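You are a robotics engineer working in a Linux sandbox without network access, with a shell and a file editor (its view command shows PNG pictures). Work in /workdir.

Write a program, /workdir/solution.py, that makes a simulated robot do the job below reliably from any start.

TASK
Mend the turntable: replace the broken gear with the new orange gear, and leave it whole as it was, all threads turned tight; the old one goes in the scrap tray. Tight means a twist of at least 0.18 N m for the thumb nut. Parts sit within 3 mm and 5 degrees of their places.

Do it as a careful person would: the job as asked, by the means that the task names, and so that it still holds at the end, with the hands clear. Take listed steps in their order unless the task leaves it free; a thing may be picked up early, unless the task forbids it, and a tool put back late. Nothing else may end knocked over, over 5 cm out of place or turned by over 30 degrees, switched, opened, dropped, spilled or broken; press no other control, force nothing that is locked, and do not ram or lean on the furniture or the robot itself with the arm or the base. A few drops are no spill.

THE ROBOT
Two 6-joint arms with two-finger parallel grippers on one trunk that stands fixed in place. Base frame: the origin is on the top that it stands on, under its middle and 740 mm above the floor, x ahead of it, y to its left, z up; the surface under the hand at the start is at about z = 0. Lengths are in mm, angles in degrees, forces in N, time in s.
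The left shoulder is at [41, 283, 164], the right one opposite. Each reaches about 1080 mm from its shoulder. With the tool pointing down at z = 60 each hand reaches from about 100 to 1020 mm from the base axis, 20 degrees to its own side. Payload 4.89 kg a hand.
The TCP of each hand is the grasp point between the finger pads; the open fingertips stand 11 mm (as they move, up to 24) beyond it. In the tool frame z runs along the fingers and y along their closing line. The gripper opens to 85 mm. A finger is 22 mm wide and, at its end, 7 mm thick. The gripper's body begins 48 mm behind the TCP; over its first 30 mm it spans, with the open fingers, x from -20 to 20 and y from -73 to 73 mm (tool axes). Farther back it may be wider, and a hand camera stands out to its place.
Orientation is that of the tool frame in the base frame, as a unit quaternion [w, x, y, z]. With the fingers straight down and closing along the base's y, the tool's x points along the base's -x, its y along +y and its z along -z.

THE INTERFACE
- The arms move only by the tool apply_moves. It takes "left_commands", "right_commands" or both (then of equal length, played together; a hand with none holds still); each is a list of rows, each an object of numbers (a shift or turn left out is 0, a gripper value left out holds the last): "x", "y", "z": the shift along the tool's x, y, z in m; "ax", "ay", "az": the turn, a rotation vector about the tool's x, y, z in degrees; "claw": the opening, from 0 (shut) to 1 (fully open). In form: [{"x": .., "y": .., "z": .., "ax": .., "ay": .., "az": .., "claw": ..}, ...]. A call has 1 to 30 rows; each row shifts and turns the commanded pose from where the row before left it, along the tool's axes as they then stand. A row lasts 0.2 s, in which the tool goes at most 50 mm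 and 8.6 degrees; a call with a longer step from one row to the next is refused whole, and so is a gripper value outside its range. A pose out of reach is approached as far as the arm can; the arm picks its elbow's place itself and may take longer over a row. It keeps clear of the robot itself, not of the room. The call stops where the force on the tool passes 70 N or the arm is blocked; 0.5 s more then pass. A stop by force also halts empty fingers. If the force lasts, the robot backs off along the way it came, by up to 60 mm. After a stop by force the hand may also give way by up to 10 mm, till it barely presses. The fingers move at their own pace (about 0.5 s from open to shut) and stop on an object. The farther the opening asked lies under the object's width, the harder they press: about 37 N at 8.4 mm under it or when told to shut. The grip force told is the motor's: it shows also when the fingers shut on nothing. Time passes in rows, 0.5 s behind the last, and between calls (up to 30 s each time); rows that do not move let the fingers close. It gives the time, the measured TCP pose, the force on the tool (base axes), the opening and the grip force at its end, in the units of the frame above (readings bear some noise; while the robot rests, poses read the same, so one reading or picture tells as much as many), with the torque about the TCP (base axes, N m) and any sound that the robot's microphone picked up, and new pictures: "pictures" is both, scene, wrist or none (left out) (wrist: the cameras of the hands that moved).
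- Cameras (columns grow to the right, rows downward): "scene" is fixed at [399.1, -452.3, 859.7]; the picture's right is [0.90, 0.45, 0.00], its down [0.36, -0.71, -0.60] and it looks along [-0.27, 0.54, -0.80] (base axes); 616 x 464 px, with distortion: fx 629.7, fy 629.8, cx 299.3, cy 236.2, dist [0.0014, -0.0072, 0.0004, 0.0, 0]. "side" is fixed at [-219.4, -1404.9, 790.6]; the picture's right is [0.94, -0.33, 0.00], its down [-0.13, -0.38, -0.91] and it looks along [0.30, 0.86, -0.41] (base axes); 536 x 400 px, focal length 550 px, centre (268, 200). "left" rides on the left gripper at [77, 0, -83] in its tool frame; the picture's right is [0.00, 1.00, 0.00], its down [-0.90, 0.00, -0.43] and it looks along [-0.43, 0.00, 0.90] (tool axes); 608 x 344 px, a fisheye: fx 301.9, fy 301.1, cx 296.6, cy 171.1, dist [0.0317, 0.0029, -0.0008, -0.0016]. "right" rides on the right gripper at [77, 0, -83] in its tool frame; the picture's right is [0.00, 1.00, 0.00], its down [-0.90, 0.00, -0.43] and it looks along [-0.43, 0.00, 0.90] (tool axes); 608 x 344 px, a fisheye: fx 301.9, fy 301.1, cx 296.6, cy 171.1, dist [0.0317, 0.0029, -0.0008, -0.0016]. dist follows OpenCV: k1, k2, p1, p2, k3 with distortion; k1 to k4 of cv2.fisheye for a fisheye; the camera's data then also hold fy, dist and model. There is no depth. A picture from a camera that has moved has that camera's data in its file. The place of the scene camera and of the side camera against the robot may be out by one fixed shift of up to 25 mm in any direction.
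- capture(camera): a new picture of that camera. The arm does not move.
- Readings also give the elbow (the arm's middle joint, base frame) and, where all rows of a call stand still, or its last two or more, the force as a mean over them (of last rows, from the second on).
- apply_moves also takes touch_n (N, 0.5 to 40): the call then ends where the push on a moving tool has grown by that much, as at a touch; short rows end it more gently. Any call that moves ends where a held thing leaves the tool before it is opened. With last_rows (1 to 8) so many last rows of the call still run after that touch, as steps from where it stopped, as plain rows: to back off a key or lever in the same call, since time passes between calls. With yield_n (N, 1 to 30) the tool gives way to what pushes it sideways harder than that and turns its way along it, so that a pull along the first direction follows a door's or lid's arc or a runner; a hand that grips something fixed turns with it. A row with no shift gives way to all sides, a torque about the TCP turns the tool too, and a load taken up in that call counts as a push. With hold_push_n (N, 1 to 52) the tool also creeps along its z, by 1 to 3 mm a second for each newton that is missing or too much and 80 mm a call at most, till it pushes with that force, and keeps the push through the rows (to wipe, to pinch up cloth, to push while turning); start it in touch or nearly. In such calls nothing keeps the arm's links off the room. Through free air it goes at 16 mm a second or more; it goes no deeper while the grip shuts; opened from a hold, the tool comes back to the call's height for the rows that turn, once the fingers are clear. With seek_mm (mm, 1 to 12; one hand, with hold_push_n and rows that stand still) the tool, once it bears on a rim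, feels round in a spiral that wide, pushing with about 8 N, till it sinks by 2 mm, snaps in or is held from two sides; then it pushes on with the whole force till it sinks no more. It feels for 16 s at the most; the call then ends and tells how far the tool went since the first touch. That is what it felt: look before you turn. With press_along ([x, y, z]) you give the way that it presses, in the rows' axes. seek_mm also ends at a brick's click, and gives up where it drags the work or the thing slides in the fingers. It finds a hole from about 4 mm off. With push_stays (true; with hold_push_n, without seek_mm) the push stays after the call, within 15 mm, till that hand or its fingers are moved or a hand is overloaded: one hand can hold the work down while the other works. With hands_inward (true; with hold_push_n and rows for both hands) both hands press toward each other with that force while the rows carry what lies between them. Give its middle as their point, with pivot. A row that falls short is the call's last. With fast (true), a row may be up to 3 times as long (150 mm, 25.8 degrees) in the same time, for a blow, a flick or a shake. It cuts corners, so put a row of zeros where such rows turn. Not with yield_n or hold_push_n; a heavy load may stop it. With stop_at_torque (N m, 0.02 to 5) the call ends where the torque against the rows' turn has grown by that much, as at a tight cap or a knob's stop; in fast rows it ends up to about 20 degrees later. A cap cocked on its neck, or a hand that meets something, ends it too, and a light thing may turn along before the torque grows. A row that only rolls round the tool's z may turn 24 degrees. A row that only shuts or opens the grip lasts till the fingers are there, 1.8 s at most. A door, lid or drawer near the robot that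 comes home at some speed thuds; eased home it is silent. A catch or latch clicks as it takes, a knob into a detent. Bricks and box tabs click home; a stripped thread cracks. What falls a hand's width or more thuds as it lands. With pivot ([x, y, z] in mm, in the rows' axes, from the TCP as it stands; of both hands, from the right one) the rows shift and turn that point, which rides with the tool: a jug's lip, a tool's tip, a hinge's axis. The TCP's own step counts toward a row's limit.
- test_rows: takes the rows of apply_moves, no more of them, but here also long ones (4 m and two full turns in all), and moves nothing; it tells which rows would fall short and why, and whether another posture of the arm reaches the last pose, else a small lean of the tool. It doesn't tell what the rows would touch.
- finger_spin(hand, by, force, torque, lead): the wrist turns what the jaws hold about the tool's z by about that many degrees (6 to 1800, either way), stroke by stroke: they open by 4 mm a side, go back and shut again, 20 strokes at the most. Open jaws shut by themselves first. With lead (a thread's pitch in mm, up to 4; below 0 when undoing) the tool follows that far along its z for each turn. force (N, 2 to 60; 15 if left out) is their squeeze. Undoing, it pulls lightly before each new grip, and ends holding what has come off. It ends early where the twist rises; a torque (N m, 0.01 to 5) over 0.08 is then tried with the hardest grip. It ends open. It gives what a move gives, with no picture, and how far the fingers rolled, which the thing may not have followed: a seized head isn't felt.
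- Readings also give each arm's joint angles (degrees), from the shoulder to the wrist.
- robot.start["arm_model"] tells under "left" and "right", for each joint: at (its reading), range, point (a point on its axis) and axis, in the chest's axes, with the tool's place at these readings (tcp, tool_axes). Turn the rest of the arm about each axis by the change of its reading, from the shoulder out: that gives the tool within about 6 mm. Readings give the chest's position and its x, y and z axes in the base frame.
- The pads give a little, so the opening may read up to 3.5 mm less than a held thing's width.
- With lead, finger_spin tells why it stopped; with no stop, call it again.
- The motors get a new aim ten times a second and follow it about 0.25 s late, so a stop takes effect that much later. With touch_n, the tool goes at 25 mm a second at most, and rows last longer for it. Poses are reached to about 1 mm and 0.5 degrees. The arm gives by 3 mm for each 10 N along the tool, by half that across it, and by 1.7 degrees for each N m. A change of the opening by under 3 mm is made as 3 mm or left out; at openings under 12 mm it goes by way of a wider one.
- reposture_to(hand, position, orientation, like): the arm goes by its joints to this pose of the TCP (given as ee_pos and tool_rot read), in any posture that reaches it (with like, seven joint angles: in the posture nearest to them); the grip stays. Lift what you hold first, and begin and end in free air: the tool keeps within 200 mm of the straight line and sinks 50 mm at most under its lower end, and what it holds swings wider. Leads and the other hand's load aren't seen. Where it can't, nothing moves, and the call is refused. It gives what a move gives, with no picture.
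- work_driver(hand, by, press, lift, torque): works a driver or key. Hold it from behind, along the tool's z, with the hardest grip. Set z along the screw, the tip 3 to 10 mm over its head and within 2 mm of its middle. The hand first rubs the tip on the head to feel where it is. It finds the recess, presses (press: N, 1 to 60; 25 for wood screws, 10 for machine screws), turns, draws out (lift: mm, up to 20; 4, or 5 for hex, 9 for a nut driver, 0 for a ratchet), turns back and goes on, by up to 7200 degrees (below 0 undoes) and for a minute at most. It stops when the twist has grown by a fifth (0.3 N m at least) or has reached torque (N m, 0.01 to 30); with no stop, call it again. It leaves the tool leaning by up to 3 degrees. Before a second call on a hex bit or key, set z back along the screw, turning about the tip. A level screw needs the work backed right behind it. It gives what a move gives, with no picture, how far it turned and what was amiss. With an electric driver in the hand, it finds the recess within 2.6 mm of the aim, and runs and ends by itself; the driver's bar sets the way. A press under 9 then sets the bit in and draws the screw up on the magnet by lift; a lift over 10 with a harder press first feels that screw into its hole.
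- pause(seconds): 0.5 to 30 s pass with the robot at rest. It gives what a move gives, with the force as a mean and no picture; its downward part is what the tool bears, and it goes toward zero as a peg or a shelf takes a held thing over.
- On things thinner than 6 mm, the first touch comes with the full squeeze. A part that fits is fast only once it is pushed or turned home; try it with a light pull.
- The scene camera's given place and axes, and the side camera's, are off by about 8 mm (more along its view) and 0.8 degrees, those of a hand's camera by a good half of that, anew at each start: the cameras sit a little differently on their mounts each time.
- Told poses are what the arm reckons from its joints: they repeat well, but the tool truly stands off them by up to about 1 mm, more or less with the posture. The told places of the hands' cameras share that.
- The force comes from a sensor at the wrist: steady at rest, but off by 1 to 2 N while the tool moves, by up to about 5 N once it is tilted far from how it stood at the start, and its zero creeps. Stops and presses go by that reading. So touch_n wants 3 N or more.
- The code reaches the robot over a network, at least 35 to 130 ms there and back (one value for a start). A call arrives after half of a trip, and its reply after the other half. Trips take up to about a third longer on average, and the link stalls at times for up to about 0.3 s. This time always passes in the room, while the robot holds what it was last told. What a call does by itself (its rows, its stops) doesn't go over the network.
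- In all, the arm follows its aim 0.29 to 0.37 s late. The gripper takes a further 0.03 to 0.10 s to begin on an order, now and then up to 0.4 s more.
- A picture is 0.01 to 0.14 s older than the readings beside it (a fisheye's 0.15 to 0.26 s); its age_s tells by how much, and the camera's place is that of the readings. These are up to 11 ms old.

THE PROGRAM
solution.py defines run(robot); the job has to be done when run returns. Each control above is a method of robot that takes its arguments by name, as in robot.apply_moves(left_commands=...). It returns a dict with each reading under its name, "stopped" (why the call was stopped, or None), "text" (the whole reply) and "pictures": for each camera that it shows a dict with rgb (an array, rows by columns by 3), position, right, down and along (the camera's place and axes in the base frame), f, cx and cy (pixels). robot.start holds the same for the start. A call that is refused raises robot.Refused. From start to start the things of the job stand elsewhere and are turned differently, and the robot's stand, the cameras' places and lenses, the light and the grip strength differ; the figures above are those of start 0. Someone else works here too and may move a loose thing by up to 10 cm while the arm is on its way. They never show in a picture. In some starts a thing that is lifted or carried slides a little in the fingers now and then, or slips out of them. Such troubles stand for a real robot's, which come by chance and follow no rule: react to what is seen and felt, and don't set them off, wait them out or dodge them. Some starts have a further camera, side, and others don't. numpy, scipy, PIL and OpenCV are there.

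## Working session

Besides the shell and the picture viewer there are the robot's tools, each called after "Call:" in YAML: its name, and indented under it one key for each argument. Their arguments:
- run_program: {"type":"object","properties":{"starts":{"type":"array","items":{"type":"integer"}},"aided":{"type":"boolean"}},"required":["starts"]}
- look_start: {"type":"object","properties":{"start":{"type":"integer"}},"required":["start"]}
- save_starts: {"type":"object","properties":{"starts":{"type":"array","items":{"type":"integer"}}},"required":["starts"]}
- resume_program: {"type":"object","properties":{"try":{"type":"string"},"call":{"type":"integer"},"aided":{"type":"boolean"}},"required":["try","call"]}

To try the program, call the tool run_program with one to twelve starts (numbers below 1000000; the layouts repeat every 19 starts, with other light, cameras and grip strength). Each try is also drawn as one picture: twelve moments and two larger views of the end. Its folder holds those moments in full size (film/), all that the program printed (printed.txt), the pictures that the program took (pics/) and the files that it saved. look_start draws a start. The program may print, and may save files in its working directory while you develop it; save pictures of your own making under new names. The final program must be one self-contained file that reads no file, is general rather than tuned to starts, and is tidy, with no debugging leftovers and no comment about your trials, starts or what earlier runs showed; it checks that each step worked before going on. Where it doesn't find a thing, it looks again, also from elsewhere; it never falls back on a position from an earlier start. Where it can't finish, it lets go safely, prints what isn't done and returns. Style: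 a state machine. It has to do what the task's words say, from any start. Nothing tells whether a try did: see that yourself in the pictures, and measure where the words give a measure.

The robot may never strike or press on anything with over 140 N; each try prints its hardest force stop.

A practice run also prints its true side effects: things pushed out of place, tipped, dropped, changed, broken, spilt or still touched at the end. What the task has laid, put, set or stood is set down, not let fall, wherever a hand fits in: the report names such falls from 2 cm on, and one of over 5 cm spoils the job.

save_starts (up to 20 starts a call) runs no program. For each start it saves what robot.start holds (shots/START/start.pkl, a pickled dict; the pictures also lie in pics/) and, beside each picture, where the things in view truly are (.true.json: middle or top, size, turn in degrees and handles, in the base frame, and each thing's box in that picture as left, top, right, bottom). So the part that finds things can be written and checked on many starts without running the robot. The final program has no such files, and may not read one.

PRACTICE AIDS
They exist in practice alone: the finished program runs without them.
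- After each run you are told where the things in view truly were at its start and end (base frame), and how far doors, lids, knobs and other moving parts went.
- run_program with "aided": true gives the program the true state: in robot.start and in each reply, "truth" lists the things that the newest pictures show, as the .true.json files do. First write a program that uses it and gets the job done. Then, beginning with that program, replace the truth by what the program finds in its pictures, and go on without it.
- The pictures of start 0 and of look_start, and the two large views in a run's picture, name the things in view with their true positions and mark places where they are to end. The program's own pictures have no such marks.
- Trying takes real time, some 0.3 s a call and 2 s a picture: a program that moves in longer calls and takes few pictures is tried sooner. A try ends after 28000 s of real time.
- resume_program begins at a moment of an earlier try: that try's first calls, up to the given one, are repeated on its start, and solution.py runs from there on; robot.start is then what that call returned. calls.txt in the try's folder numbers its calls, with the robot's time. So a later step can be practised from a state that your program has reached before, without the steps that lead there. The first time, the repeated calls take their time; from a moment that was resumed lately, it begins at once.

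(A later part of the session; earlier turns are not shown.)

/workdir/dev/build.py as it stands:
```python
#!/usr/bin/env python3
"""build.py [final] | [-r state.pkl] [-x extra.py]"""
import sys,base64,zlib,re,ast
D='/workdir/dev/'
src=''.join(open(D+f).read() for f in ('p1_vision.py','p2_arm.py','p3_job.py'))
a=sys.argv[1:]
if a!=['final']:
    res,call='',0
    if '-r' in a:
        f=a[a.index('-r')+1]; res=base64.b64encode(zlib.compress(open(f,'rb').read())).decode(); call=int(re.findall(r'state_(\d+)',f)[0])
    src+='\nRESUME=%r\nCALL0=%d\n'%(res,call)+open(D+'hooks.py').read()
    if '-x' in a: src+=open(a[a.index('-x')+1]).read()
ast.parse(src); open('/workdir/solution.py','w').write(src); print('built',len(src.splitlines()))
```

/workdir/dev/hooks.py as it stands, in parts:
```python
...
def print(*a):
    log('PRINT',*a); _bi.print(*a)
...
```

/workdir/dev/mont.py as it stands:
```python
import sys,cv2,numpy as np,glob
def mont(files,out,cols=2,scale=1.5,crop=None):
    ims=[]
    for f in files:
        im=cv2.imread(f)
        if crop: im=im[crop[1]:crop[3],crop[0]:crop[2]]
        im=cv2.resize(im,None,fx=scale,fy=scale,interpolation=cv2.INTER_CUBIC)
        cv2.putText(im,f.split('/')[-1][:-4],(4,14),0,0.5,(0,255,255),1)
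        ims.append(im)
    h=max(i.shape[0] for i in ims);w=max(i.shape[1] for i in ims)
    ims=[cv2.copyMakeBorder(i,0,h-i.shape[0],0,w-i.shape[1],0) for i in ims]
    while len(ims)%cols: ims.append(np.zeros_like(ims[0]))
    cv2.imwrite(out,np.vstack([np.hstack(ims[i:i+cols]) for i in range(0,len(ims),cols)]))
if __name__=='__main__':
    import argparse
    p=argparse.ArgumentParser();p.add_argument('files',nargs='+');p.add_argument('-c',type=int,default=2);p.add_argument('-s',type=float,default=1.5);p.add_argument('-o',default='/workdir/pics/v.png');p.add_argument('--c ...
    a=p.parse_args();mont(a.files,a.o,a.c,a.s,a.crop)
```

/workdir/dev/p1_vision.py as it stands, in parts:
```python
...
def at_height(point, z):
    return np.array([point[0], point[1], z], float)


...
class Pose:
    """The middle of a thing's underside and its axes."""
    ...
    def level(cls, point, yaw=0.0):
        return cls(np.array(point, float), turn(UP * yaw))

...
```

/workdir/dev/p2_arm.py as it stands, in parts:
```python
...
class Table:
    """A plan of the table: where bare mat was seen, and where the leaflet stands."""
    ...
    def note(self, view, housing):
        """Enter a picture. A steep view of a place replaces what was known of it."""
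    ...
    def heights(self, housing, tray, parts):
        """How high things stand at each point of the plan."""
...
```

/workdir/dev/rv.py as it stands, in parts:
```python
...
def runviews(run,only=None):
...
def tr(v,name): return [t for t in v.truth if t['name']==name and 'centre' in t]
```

View /workdir/pics/v.png

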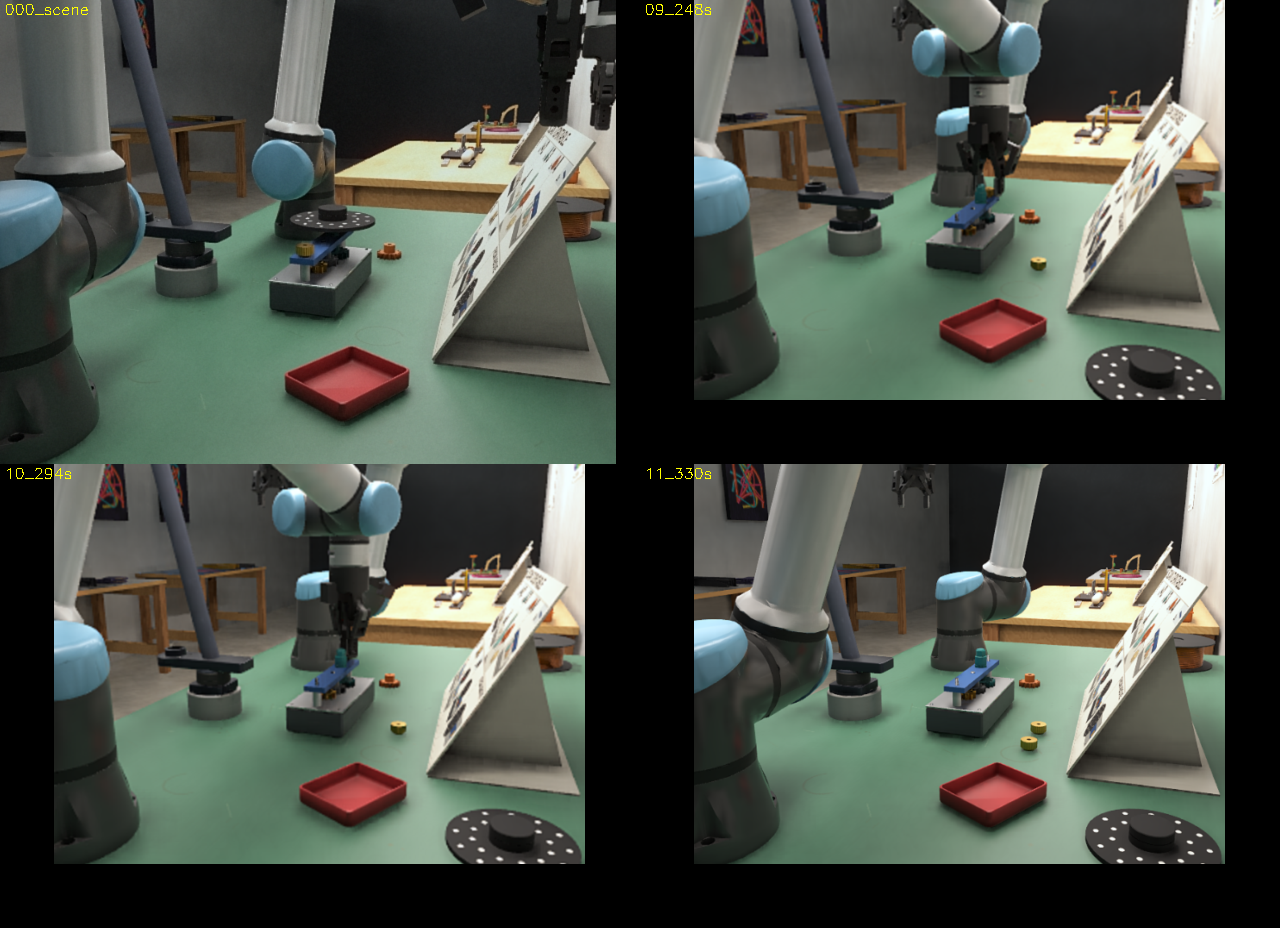

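```bash
cd /workdir/runs && grep -A40 'PRINT.*missed' 009_start11/log.txt | grep -E 'spot_part|truth' | cut -c1-160; cut -c1-130 009_start13/log.txt | sed -n '/STATE tighten the far/,/STATE start the near/p' | grep -E '^  #' | sed -n '22,$p' | awk '{ if ($4=="n0") printf "%s ", $14; else printf "| %s %s z%s %s:%s w%s%s ", $1,$4,$7,$8,$14,$16, (/STOP/?" STOP":"") }' | cut -c1-3500; echo; cd ../dev; cat > c6.py <<'EOF'
from rv import *
ims=[]
for run in ('009_start9','009_start14','009_start8'):
    vs=runviews(run); L=[v for v in vs.values() if v.tool.p[2]>370][1:5]
    t=tr(L[0],'turntable housing')[0]; h=Pose.level(at_height(t['centre'],0),90)
    T=Table()
    for v in L: T.note(v,h)
    H=T.heights(h,None,[])
    im=np.dstack([H.clip(0,255),T.mat*160,T.paper*120]).astype(np.uint8)[::-1,::-1]
    print(run,'far mat x',T.points[T.mat.sum(1)>10][:,0,0].max())
    ims.append(cv2.resize(im,None,fx=1.7,fy=1.7,interpolation=cv2.INTER_NEAREST)); 
    ims[-1]=np.hstack([ims[-1],cv2.resize(L[3].rgb[:,:,::-1].astype(np.uint8),(634,ims[-1].shape[0]))])
cv2.imwrite('../pics/v.png',np.vstack(ims))
EOF
python3 c6.py
```

```text
  truth [('teal gear', [320.0, 140.0, 85.0], -90.0, 0), ('orange gear', [262.0, 266.0, 13.0], 3.0, 0), ('blue bridge', [492.0, -387.0, 5.0], -120.0, 0), ('dotte
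  spot_part V236 new gear (262.23,265.42) 200 => [P(359.2,249.9,0.0 y45.0 t0.0)]
  spot_part V238 new gear (360.31,249.70) 200 => [P(360.9,249.6,0.0 y45.0 t0.0)]
| #307 n14 z113.5 y-107.8:0.04 w25.7 | #308 n1 z113.2 y-107.8:0.02 w35.2 | #309 n14 z112.6 y-141.8:0.01 w35.2 | #310 n2 z113.1 y-141.8:0.01 w24.0 | #311 n30 z112.2 y-107.6:0.04 w24.0 | #312 n1 z113.1 y-107.7:0.0 w35.2 | #313 n14 z112.9 y-141.4:0.01 w35.2 | #314 n2 z112.9 y-141.4:-0.01 w25.2 | #315 n30 z111.8 y-107.5:0.01 w25.2 | #316 n1 z112.6 y-107.5:0.01 w34.9 | #317 n14 z112.8 y-141.6:0.01 w34.9 | #318 n2 z112.9 y-141.6:0.0 w26.0 | #319 n30 z112.4 y7.6:-0.06 w25.7 STOP | #320 n4 z112.4 y4.5:0.06 w25.7 | #321 n4 z112.4 y0.6:0.07 w25.7 | #322 n4 z112.4 y-3.4:0.07 w25.7 | #323 n4 z112.4 y-7.8:-0.02 w25.2 | #324 n5 z112.4 y-11.8:-0.09 w24.8 | #325 n4 z112.4 y-15.7:0.1 w24.0 | #326 n5 z112.4 y-19.5:0.15 w24.0 | #327 n4 z112.4 y-23.3:0.2 w24.0 | #328 n4 z112.4 y-27.2:0.26 w24.0 0.11 0.09 0.1 0.06 | #333 n4 z112.3 y-31.1:0.34 w24.0 0.18 0.14 0.13 0.13 | #338 n5 z112.2 y-34.9:0.39 w24.0 0.21 0.13 0.17 0.15 | #343 n4 z112.2 y-38.6:0.41 w24.5 0.32 0.2 0.21 0.19 | #348 n4 z112.1 y-42.7:0.49 w24.5 0.36 0.33 0.22 0.21 | #353 n4 z112.0 y-46.8:0.38 w24.8 0.29 0.23 0.19 0.2 | #358 n4 z111.9 y-51.1:0.4 w25.2 0.22 0.17 0.16 0.21 | #363 n4 z111.9 y-54.9:0.31 w25.7 0.25 0.22 0.21 0.19 | #368 n4 z111.8 y-59.2:0.31 w25.7 0.23 0.18 0.13 0.08 | #373 n4 z111.8 y-63.3:0.27 w26.0 0.17 0.13 0.09 0.03 | #378 n5 z111.8 y-67.2:0.19 w26.0 | #379 n4 z111.7 y-71.4:0.09 w25.7 | #380 n4 z111.8 y-75.7:0.05 w25.7 | #381 n4 z111.8 y-79.6:-0.06 w25.2 | #382 n4 z111.8 y-83.7:-0.19 w24.5 | #383 n4 z111.8 y-87.1:0.22 w24.0 | #384 n4 z111.8 y-90.6:0.41 w24.5 0.31 0.29 0.33 0.34 | #389 n4 z111.8 y-95.2:0.32 w24.8 0.35 0.22 0.26 0.27 | #394 n4 z112.0 y-98.9:0.31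 w25.2 0.26 0.25 0.28 0.23 | #399 n4 z112.3 y-103.2:0.4 w25.7 0.17 0.21 0.24 0.11 | #404 n4 z113.0 y-107.1:0.23 w25.7 | #405 n1 z112.8 y-107.6:0.0 w34.9 | #406 n14 z113.1 y-142.1:0.01 w34.9 | #407 n2 z113.3 y-142.1:0.05 w24.8 | #408 n30 z113.2 y-142.1:0.0 w24.8 STOP | #409 n4 z113.2 y-145.2:0.38 w25.2 0.35 0.23 0.12 0.18 | #414 n4 z113.1 y-149.5:0.36 w25.7 0.28 0.18 0.11 0.11 | #419 n4 z113.0 y-153.7:0.27 w26.0 0.24 0.06 0.04 0.08 | #424 n4 z113.0 y-157.4:0.25 w26.0 | #425 n4 z113.0 y-161.7:0.19 w26.0 | #426 n4 z112.9 y-165.6:0.05 w25.7 | #427 n4 z112.9 y-169.8:0.07 w25.7 | #428 n4 z112.9 y-174.2:-0.04 w24.8 | #429 n4 z112.9 y-177.9:-0.14 w24.5 | #430 n4 z112.9 y-181.5:0.19 w24.0 | #431 n4 z112.9 y-185.3:0.47 w24.5 0.36 0.33 0.28 0.28 | #436 n4 z112.8 y-189.2:0.39 w24.8 0.31 0.26 0.27 0.23 | #441 n4 z112.8 y-193.6:0.24 w25.2 | #442 n4 z112.9 y-197.4:0.29 w25.7 0.18 0.15 0.14 0.14 | #447 n4 z113.2 y-201.4:0.21 w26.0 | #448 n4 z113.3 y-205.4:0.24 w26.0 | #449 n4 z113.4 y-209.8:0.16 w26.0 | #450 n4 z113.3 y-213.7:0.08 w25.7 | #451 n4 z113.5 y-218.0:-0.04 w25.2 | #452 n4 z113.6 y-221.9:-0.11 w24.8 | #453 n4 z113.6 y-226.1:-0.02 w24.5 | #454 n4 z113.6 y-229.4:0.2 w24.0 | #455 n4 z113.5 y-232.9:0.47 w24.5 0.38 0.3 0.27 0.22 | #460 n4 z113.4 y-237.1:0.4 w25.2 0.29 0.32 0.22 0.2 | #465 n4 z113.3 y-241.3:0.33 w25.7 0.23 0.26 0.19 0.15 | #470 n4 z113.3 y-245.4:0.33 w25.7 0.29 0.14 0.12 0.16 | #475 n4 z113.2 y-249.5:0.21 w26.0 | #476 n4 z113.2 y-253.6:0.18 w26.0 | #477 n4 z113.1 y-257.5:0.15 w26.0 | #478 n4 z113.1 y-261.7:0.07 w25.7 | #479 n4 z113.1 y-266.0:-0.02 w25.2 | #480 n4 z113.1 y89.8:-0.09 w24.8 | #481 n4 z113.1 y86.3:0.02 w24.5 | #482 n4 z113.1 y82.8:0.4 w24.5 0.21 0.16 0.28 0.17 | #487 n4 z113.0 y79.0:0.47 w24.8 0.35 0.31 0.24 0.18 | #492 n4 z112.8 y74.7:0.44 w25.2 0.34 0.31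 0.34 0.3 | #497 n1 z112.7 y74.0:0.0 w40.0 | #498

009_start9 far mat x 776.0
009_start14 far mat x 748.0
009_start8 far mat x 776.0
```

View /workdir/pics/v.png

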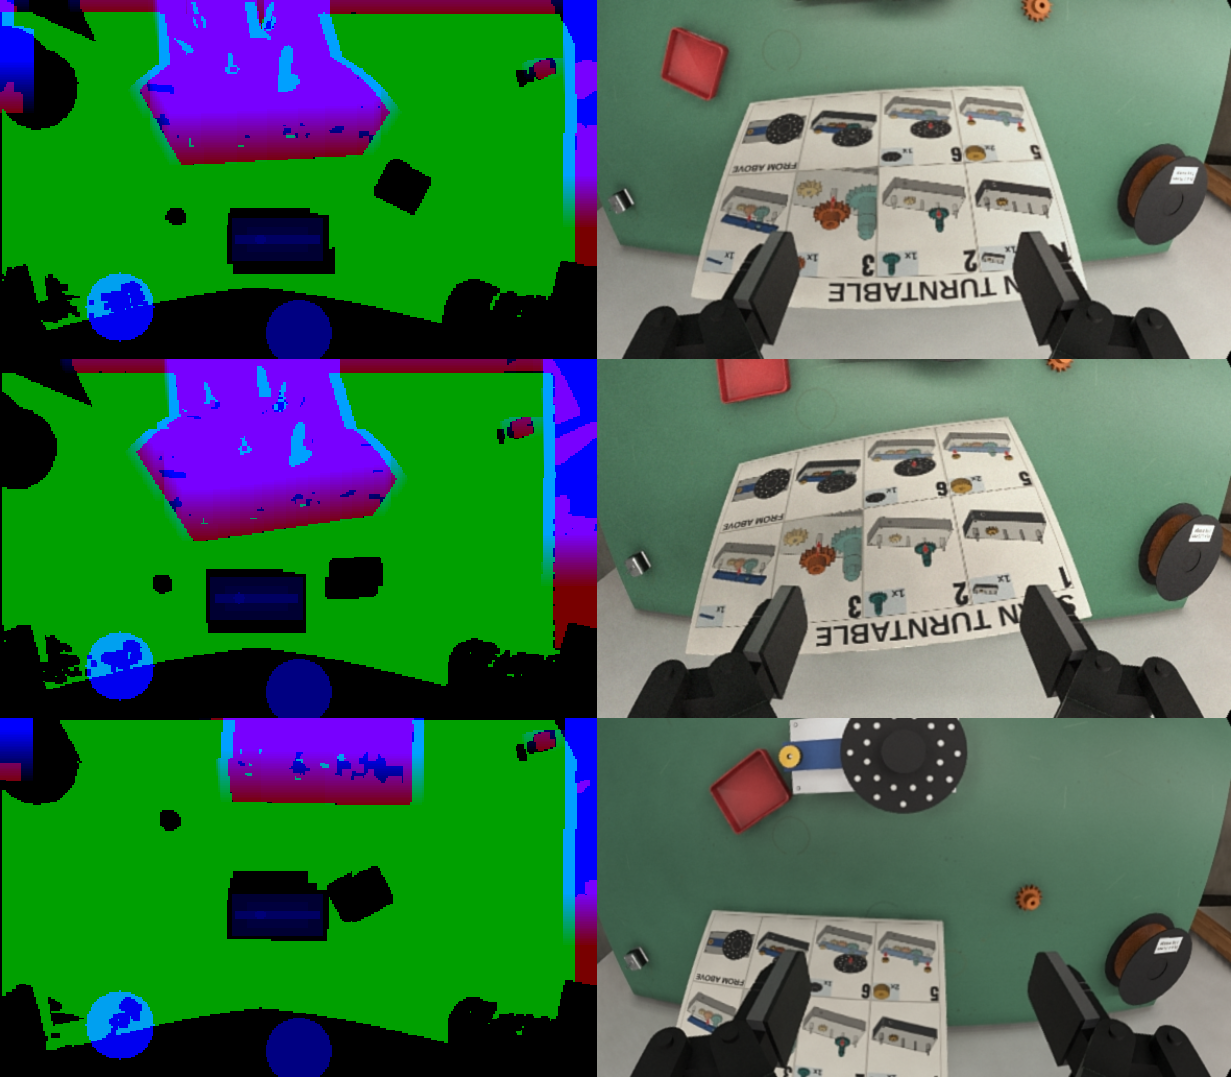

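```bash
cd /workdir/dev && wc -l p1_vision.py p2_arm.py p3_job.py hooks.py build.py && cat p1_vision.py
```

```text
  476 p1_vision.py
  244 p2_arm.py
  618 p3_job.py
   92 hooks.py
   13 build.py
 1443 total
"""Mend the turntable: take it apart, swap the broken gear for the new one, put it together again.

Lengths are in mm and angles in degrees, in the robot's base frame unless said otherwise.
"""
import math
from dataclasses import dataclass, field

import cv2
import numpy as np
from scipy import ndimage
from scipy.optimize import least_squares
from scipy.spatial.transform import Rotation

UP = np.array([0.0, 0.0, 1.0])

# The turntable, along its bridge from the middle of the housing (u) and above the table (z).
PLATE_HALF, PLATE_Z = (107.3, 49.8), 50.0
PINION_U, PIN_U, SHAFT_U, STUD_U = -43.2, -6.8, 40.0, 90.0
TEETH_Z, PIN_Z, STUD_Z, SHAFT_Z = 62.0, 87.0, 98.0, 120.0
PINION_TEETH, GEAR_TEETH, TEAL_TEETH = 10, 14, 18
BRIDGE_HALF = (104.0, 18.0)
DOT_RINGS, DOT_HEIGHT = (57.25, 40.3), 6.6
THREAD_PITCH = 1.0


# ---------------------------------------------------------------- geometry

def wrap(angle, period=360.0):
    return (angle + period / 2) % period - period / 2


def turn(rotvec):
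    return Rotation.from_rotvec(rotvec, degrees=True).as_matrix()


def heading(angle):
    return np.array([math.cos(math.radians(angle)), math.sin(math.radians(angle)), 0.0])


def bearing(vector):
    return math.degrees(math.atan2(vector[1], vector[0]))


def at_height(point, z):
    return np.array([point[0], point[1], z], float)


def apart(a, b):
    return math.hypot(a[0] - b[0], a[1] - b[1])


@dataclass
class Pose:
    """The middle of a thing's underside and its axes."""
    p: np.ndarray
    R: np.ndarray

    @classmethod
    def level(cls, point, yaw=0.0):
        return cls(np.array(point, float), turn(UP * yaw))

    @property
    def yaw(self):
        return bearing(self.R[:, 0])

    @property
    def tilt(self):
        return math.degrees(math.acos(np.clip(self.R[2, 2], -1, 1)))

    def at(self, local):
        return self.p + np.asarray(local, float) @ self.R.T

    def local(self, points):
        return (np.asarray(points, float) - self.p) @ self.R

    def carry(self, inner):
        return Pose(self.at(inner.p), self.R @ inner.R)

    def relative(self, outer):
        return Pose(self.local(outer.p), self.R.T @ outer.R)


# An outline is an array of rows: a point on an edge and the edge's outward normal.

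def circle(radius, z, u=0.0, count=36):
    normals = np.array([heading(a) for a in np.arange(count) * 360 / count])
    return np.hstack([normals * radius + [u, 0, z], normals])


def polygon(corners, z, spacing):
    rows = []
    for a, b in zip(corners, np.roll(corners, -1, axis=0)):
        side = np.subtract(b, a)
        count = max(4, int(np.hypot(*side) / spacing))
        normal = heading(bearing(side) - 90)
        rows += [[*(a + side * t), z, *normal] for t in (np.arange(count) + 1) / (count + 1)]
    return np.array(rows)


def rectangle(half, z, spacing):
    return polygon(np.array([(1, 1), (-1, 1), (-1, -1), (1, -1)]) * half, z, spacing)


PLATE_OUTLINE = rectangle(PLATE_HALF, PLATE_Z, 4.0)
HEX_OUTLINE = polygon(np.array([heading(30 + 60 * k)[:2] * 7.4 for k in range(6)]), 0.0, 1.0)
TRAY_OUTLINE = rectangle((54.5, 44.5), 22.0, 5.0)
PLATTER_DOTS = np.array([heading(30 * k + 15 * ring) * DOT_RINGS[ring] + UP * DOT_HEIGHT
                         for ring in (0, 1) for k in range(12)])


@dataclass(eq=False)
class Part:
    """A loose part: its shape, its seat in the turntable and how it is held."""
    name: str
    colour: str
    radius: float
    height: float
    width: float
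    tip: float
    seat: tuple
    outline: np.ndarray
    pose: Pose = field(default=None)
    held: Pose = field(default=None)


def make_gear(name, colour):
    return Part(name, colour, 23.5, 26.0, 22.0, 14.0, (PIN_U, 0.0, PLATE_Z),
                np.vstack([circle(11.0, 26.0), circle(4.0, 26.0, count=24)]))


def make_nut(name, u):
    return Part(name, 'brass', 13.0, 16.0, 26.0, 2.0, (u, 0.0, 86.0),
                np.vstack([circle(12.8, 16.0), circle(3.0, 16.0, count=20)]))


def make_bridge():
    holes = [circle(r, 9.0, u, n) for r, u, n in
             ((3.3, -STUD_U, 12), (4.0, PIN_U, 20), (11.0, SHAFT_U, 28), (3.3, STUD_U, 12))]
    return Part('bridge', 'blue', 105.0, 9.0, 36.0, 1.2, (0.0, 0.0, 77.0),
                np.vstack([rectangle(BRIDGE_HALF, 9.0, 5.0), *holes]))


def make_platter():
    return Part('platter', 'black', 68.0, 25.0, 46.0, 10.0, (SHAFT_U, 0.0, 107.0), circle(68.0, 7.0))


def fingertip(opening):
    """How far the fingertips stand beyond the TCP at this opening."""
    swing = math.asin((37.0 - (85.0 - opening) / 2) / 57.5)
    return 11.0 + 57.5 * (math.cos(swing) - 0.766)


# ---------------------------------------------------------------- pictures

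class View:
    """A picture of a hand's fisheye camera, with the tool's pose and opening when it was taken."""

    def __init__(self, picture, tool, opening, mount):
        self.rgb = picture['rgb'].astype(np.float32)
        self.focal = np.array([picture['f'], picture.get('fy', picture['f'])])
        self.centre = np.array([picture['cx'], picture['cy']])
        self.dist = np.array(picture.get('dist', np.zeros(4)), float)[:4]
        self.told = Pose(tool.p, np.column_stack([picture['right'], picture['down'], picture['along']]))
        self.tool, self.opening = tool, opening
        self.correct(np.append(self.told.local(picture['position']), np.zeros(3)) if mount is None else mount)

    def correct(self, mount):
        """Set the camera's place from the TCP and its turn from the told axes, both in those axes."""
        self.mount, self.camera = mount, self.told.carry(Pose(mount[:3], turn(mount[3:])))
        return self

    def stretch(self, angle):
        return 1 + angle ** 2 * np.polyval(self.dist[::-1], angle ** 2)

    def project(self, points):
        c = self.camera.local(points)
        off_axis = np.hypot(c[..., 0], c[..., 1]) + 1e-9
        angle = np.minimum(np.arctan2(off_axis, c[..., 2]), 1.5)
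        return c[..., :2] * (angle * self.stretch(angle) / off_axis)[..., None] * self.focal + self.centre

    def rays(self, pixels):
        flat = (pixels - self.centre) / self.focal
        angle = bent = np.hypot(flat[..., 0], flat[..., 1])[..., None] + 1e-9
        for _ in range(6):
            angle = bent / self.stretch(angle)
        return np.concatenate([flat * np.sin(angle) / bent, np.cos(angle)], -1) @ self.camera.R.T

    def on_plane(self, pixels, z):
        rays = self.rays(pixels)
        return self.camera.p + rays * ((z - self.camera.p[2]) / rays[..., 2:])

    def colours(self, points):
        """The colours seen at a two-dimensional array of points."""
        pixels = self.project(points).astype(np.float32)
        return cv2.remap(self.rgb, pixels, None, cv2.INTER_LINEAR, borderMode=cv2.BORDER_REPLICATE)

    def shows(self, points):
        """Which points lie in the picture and not behind the fingers."""
        pixels = self.project(points)
        seen = np.all((pixels > 4) & (pixels < np.array(self.rgb.shape[1::-1]) - 5), axis=-1)
        eye, local = self.tool.local(self.camera.p), self.tool.local(points)
        for x in (13.0, 0.0, -13.0):
            share = (eye[0] - x) / np.maximum(eye[0] - local[..., 0], 1e-6)
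            crossing = eye + (local - eye) * share[..., None]
            rise = fingertip(self.opening) + 2 - crossing[..., 2]
            out = np.abs(crossing[..., 1]) - self.opening / 2
            seen &= ~((share < 1.02) & (rise > 0) & (out > -1.5) & (out < 11 + 0.9 * rise))
        return seen


class Grid:
    """A level grid of points around a middle, to turn pictures into plans."""

    def __init__(self, middle, half, cell):
        self.cell = cell
        x, y = (np.arange(-h, h + cell / 2, cell) + m for h, m in zip(np.broadcast_to(half, 2), middle))
        self.points = np.stack([*np.meshgrid(x, y, indexing='ij'), np.zeros((len(x), len(y)))], -1)

    def at(self, z):
        return self.points + UP * z

    def read(self, plan, points):
        index = (np.asarray(points)[..., :2] - self.points[0, 0, :2]) / self.cell
        return ndimage.map_coordinates(plan, np.moveaxis(index, -1, 0), order=1, mode='constant')


def is_colour(rgb, name):
    """Sort pixels by their ratios of red and blue to green, which shade changes little."""
    rgb = np.maximum(rgb, 0) + 6.0
    red, blue = np.log(rgb[..., 0] / rgb[..., 1]), np.log(rgb[..., 2] / rgb[..., 1])
    plain = (np.abs(red) < 0.17) & (np.abs(blue) < 0.22) & (red + blue > -0.2)
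    bright = rgb.mean(-1)
    return {
        'mat': (red < -0.08) & (blue < -0.05) & (red + blue < -0.2) & (red - blue > -0.4) & (red - blue < 0.25),
        'teal': (red < -0.3) & (red - blue < -0.35) & (blue < 0.15),
        'blue': (blue > 0.22) & (blue - red > 0.4),
        'brass': (blue < -0.38) & (red > -0.02) & (red < 0.43) & (red + 0.55 * blue < 0),
        'orange': (red > 0.33) & (blue < -0.25) & (red + 0.45 * blue > 0.05),
        'red': (red > 0.33) & (blue > -0.22),
        'grey': plain,
        'black': plain & (bright < 95),
        'paper': (np.abs(red) < 0.15) & (blue > -0.3) & (blue < 0.12) & (red > -0.07) & (bright > 90),
    }[name]


# ---------------------------------------------------------------- fitting outlines

def placed(outline, pose):
    return pose.at(outline[:, :3]), outline[:, 3:] @ pose.R.T


def sweep(view, outline, pose, span, turns=(0.0,), cell=1.0):
    """The pose near this one at which the outline lies best on steps in colour."""
    shifts = Grid((0, 0), span, cell).points.reshape(-1, 1, 3)
    best = (-1.0, pose)
    for angle in turns:
        turned = Pose(pose.p, turn(UP * angle) @ pose.R)
        points, normals = placed(outline, turned)
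        seen = view.shows(points)
        if not seen.any():
            continue
        points, normals = points[seen] + shifts, normals[seen] * cell
        steps = np.linalg.norm(view.colours(points + normals) - view.colours(points - normals), axis=-1)
        score = np.sqrt(np.minimum(steps, 120)).mean(1)
        if score.max() > best[0]:
            best = (score.max(), Pose(pose.p + shifts[score.argmax(), 0], turned.R))
    return best[1]


def trace(view, points, normals, reach):
    """How far along each normal the strongest step in colour lies, and whether it is a clear one."""
    spacing = 0.15
    offsets = np.arange(-reach - 1.2, reach + 1.2, spacing)
    strip = view.colours(points[:, None] + offsets[:, None] * normals[:, None])
    slope = np.linalg.norm(ndimage.gaussian_filter1d(strip, 0.4 / spacing, axis=1, order=1), axis=-1) / spacing
    peak = np.where(np.abs(offsets) <= reach, slope, 0).argmax(1).clip(1, len(offsets) - 2)
    before, top, after = (slope[np.arange(len(peak)), peak + k] for k in (-1, 0, 1))
    nudge = np.clip(0.5 * (after - before) / np.maximum(2 * top - before - after, 1e-6), -1, 1)
    return offsets[peak] + nudge * spacing, (top > 5) & (top >= before) & (top >= after)


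def fit_outline(views, outline, pose, shifts, turns=(), reaches=(2.5, 1.5, 1.0)):
    """Refine a pose along the given shifts and about the given axes.

    Returns the pose and the share of the visible outline that then lies on edges.
    """
    shifts, turns = np.reshape(shifts, (-1, 3)), np.reshape(turns, (-1, 3))

    def moved(x):
        return Pose(pose.p + x[:len(shifts)] @ shifts, turn(x[len(shifts):] @ turns) @ pose.R)

    x, share = np.zeros(len(shifts) + len(turns)), 0.0
    for reach in reaches:
        local, planes, levels, visible = [], [], [], 0
        points, normals = placed(outline, moved(x))
        for view in views:
            seen = view.shows(points)
            if not seen.any():
                continue
            offsets, clear = trace(view, points[seen], normals[seen], reach)
            edge = (points[seen] + offsets[:, None] * normals[seen])[clear]
            plane = np.cross(edge - view.camera.p, np.cross(moved(x).R[:, 2], normals[seen][clear]))
            plane /= np.linalg.norm(plane, axis=1, keepdims=True)
            local.append(outline[seen][clear, :3])
            planes.append(plane)
            levels.append(plane @ view.camera.p)
            visible += seen.sum()
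        if sum(map(len, local)) < 12:
            return pose, 0.0
        local, planes, levels = map(np.concatenate, (local, planes, levels))

        def misses(x):
            return (moved(x).at(local) * planes).sum(1) - levels

        x = least_squares(lambda x: np.append(misses(x), 0.02 * x), x, loss='cauchy', f_scale=0.15 * reach).x
        share = np.count_nonzero(np.abs(misses(x)) < 0.45) / visible
    return moved(x), share


LEVEL = np.eye(3)[:2]


def tooth_phase(view, centre, teeth, radii, colour):
    """The bearing of one of a gear's teeth, and how clearly they show (0 to 1)."""
    angles = np.arange(0, 360, 1.0)
    ring = centre + np.array([[heading(a) * r for a in angles] for r in np.linspace(*radii, 4)])
    tooth = is_colour(view.colours(ring), colour).mean(0)
    seen = view.shows(ring).all(0)
    if seen.sum() < 90:
        return 0.0, 0.0
    wave = np.mean((tooth[seen] - tooth[seen].mean()) * np.exp(1j * teeth * np.radians(angles[seen])))
    return math.degrees(np.angle(wave)) / teeth, abs(wave) * math.pi


# ---------------------------------------------------------------- the platter's dots

def find_dots(view):
    """The pixel centres of small bright spots on a dark ground."""
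    grey = view.rgb.mean(-1)
    ground = cv2.morphologyEx(cv2.GaussianBlur(grey, (0, 0), 1.0), cv2.MORPH_OPEN,
                              cv2.getStructuringElement(cv2.MORPH_ELLIPSE, (27, 27)))
    lift = grey - ground
    count, labels, boxes, _ = cv2.connectedComponentsWithStats(((lift > 35) & (ground < 105)).astype(np.uint8))
    dots = []
    for label in range(1, count):
        x, y, w, h, area = boxes[label]
        inside = min(x, y, grey.shape[1] - x - w, grey.shape[0] - y - h) >= 3
        if inside and 6 <= area <= 500 and area > 0.5 * w * h and max(w, h) < 3 * min(w, h):
            box = np.s_[y - 2:y + h + 2, x - 2:x + w + 2]
            weight = np.clip(2 * lift[box] / np.percentile(lift[box][labels[box] == label], 80) - 0.5, 0, 1)
            rows, columns = np.mgrid[box]
            dots.append([np.average(columns, weights=weight), np.average(rows, weights=weight)])
    return np.reshape(dots, (-1, 2))


def match_dots(view, pixels, pose, tolerance):
    """Pairs of a seen dot's pixel and the platter's dot that it is."""
    rays = view.rays(pixels)
    towards = pose.at(PLATTER_DOTS) - view.camera.p
    gaps = np.linalg.norm(np.cross(rays[:, None], towards[None]), axis=-1)
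    if not len(pixels):
        return pixels, PLATTER_DOTS[:0]
    near = gaps.min(0) < tolerance
    return pixels[gaps.argmin(0)[near]], PLATTER_DOTS[near]


def fit_dots(view, pose, shifts, turns, tolerance=4.0):
    """Refine the platter's pose from its dots. Returns the pose and how many dots agree."""
    shifts, turns, pixels = np.reshape(shifts, (-1, 3)), np.reshape(turns, (-1, 3)), find_dots(view)

    def moved(x):
        return Pose(pose.p + x[:len(shifts)] @ shifts, turn(x[len(shifts):] @ turns) @ pose.R)

    x = np.zeros(len(shifts) + len(turns))
    for gate in (tolerance, 3.0):
        seen, dots = match_dots(view, pixels, moved(x), gate)
        if len(seen) < 6:
            return pose, 0
        x = least_squares(lambda x: (view.project(moved(x).at(dots)) - seen).ravel(), x,
                          loss='soft_l1', f_scale=0.5).x
    return moved(x), len(match_dots(view, pixels, moved(x), 1.2)[0])


def spot_platter(view, z):
    """The platter's pose if it lies level at about this height in the picture, else None."""
    pixels = find_dots(view)
    pixels = pixels[view.rays(pixels)[:, 2] < -0.3]
    spots = view.on_plane(pixels, z + DOT_HEIGHT)
    best = (9, None)
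    for i, j in zip(*np.nonzero(np.triu(np.linalg.norm(spots[:, None] - spots, axis=-1) < 33, 1))):
        chord = spots[j] - spots[i]
        if np.linalg.norm(chord) < 26.5:
            continue
        for side in (-90, 90):
            middle = (spots[i] + spots[j]) / 2 + heading(bearing(chord) + side) * DOT_RINGS[0] * 0.966
            pose = Pose.level(at_height(middle, z), wrap(bearing(spots[i] - middle), 30))
            count = np.count_nonzero(np.linalg.norm(pose.at(PLATTER_DOTS)[:, None] - spots, axis=-1).min(1) < 5)
            if count > best[0]:
                best = (count, pose)
    if best[1] is None:
        return None
    return fit_dots(view, best[1], LEVEL, UP, 6.0)[0]


def calibrate(views, z):
    """The hand camera's mounting error and the platter's pose, from several pictures of it."""
    found = [(view, spot_platter(view, z)) for view in views]
    found = [(view, pose) for view, pose in found if pose is not None]
    if len(found) < 5:
        return None
    yaw = found[-1][1].yaw
    pairs = [(view, *match_dots(view, find_dots(view), Pose.level(pose.p, yaw + wrap(pose.yaw - yaw, 30)), 4.0))
             for view, pose in found]

    def misses(x):
        pose = Pose.level(at_height(x, z), x[2])
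        return np.concatenate([(view.correct(x[3:]).project(pose.at(dots)) - seen).ravel()
                               for view, seen, dots in pairs])

    start = np.array([*found[-1][1].p[:2], yaw, *views[0].mount])
    x = least_squares(misses, start, loss='soft_l1', f_scale=0.3).x
    if np.median(np.abs(misses(x))) > 0.5:
        return None
    return x[3:], Pose.level(at_height(x, z), x[2])


# ---------------------------------------------------------------- loose things on the table

def blobs(view, colour, z, middle, span, areas):
    """Patches of one colour at a height, as (pose along the patch, length, width, share of mat around it)."""
    grid = Grid(middle, span, 1.5)
    points = grid.at(z)
    rgb = view.colours(points)
    seen = view.shows(points) & (np.linalg.norm(points - view.camera.p, axis=-1) < 2.3 * (view.camera.p[2] - z))
    mask = ndimage.binary_closing(is_colour(rgb, colour) & seen, iterations=2)
    labels, _ = ndimage.label(ndimage.binary_opening(ndimage.binary_fill_holes(mask), iterations=2))
    mat, found = is_colour(rgb, 'mat') | is_colour(rgb, 'red'), []
    for label, size in enumerate(np.bincount(labels.ravel())):
        if label and areas[0] <= size * grid.cell ** 2 <= areas[1]:
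            patch = labels == label
            centre, sides, angle = cv2.minAreaRect(points[patch][:, :2].astype(np.float32))
            gap = ndimage.distance_transform_edt(~patch) * grid.cell
            around = (gap > 5) & (gap < 16) & seen
            pose = Pose.level(at_height(centre, 0), angle + 90 * (sides[1] > sides[0]))
            found.append((pose, max(sides), min(sides), mat[around].mean() if around.any() else 0.0))
    return found


def spot_part(view, part, middle, span):
    """Rough poses of what looks like this part lying on the mat."""
    if part.name == 'platter':
        pose = spot_platter(view, 0.0)
        return [] if pose is None else [pose]
    if part.name == 'bridge':
        return [pose for pose, length, width, mat in blobs(view, 'blue', 7.0, middle, span, (4000, 12000))
                if 150 < length < 240 and width < 60 and mat > 0.3]
    disc = math.pi * part.radius ** 2
    return [pose for pose, length, width, mat in blobs(view, part.colour, 9.0, middle, span, (0.5 * disc, 3 * disc))
            if length < 2 * part.radius + 35 and width > 1.3 * part.radius and mat > 0.4]


def spot_tray(view, middle, span):
    return [pose for pose, length, width, _ in blobs(view, 'red', 16.0, middle, span, (7000, 16000))
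            if 100 < length < 150 and 80 < width < 125]


def refine_part(view, part, pose):
    """The exact pose of a level part from a rough one, and how well it fits (0 to 1)."""
    if part.name == 'platter':
        pose, count = fit_dots(view, pose, LEVEL, UP)
        return pose, count / 20
    if part.name == 'bridge':
        ways = [Pose.level(pose.p, pose.yaw + flip) for flip in (0, 180)]
        ways = [sweep(view, part.outline, way, 6, np.arange(-2, 2.5)) for way in ways]
        return max((fit_outline([view], part.outline, way, LEVEL, UP) for way in ways), key=lambda fit: fit[1])
    return fit_outline([view], part.outline, sweep(view, part.outline, pose, 7, cell=0.7), LEVEL, (), (1.5, 1.0))
```

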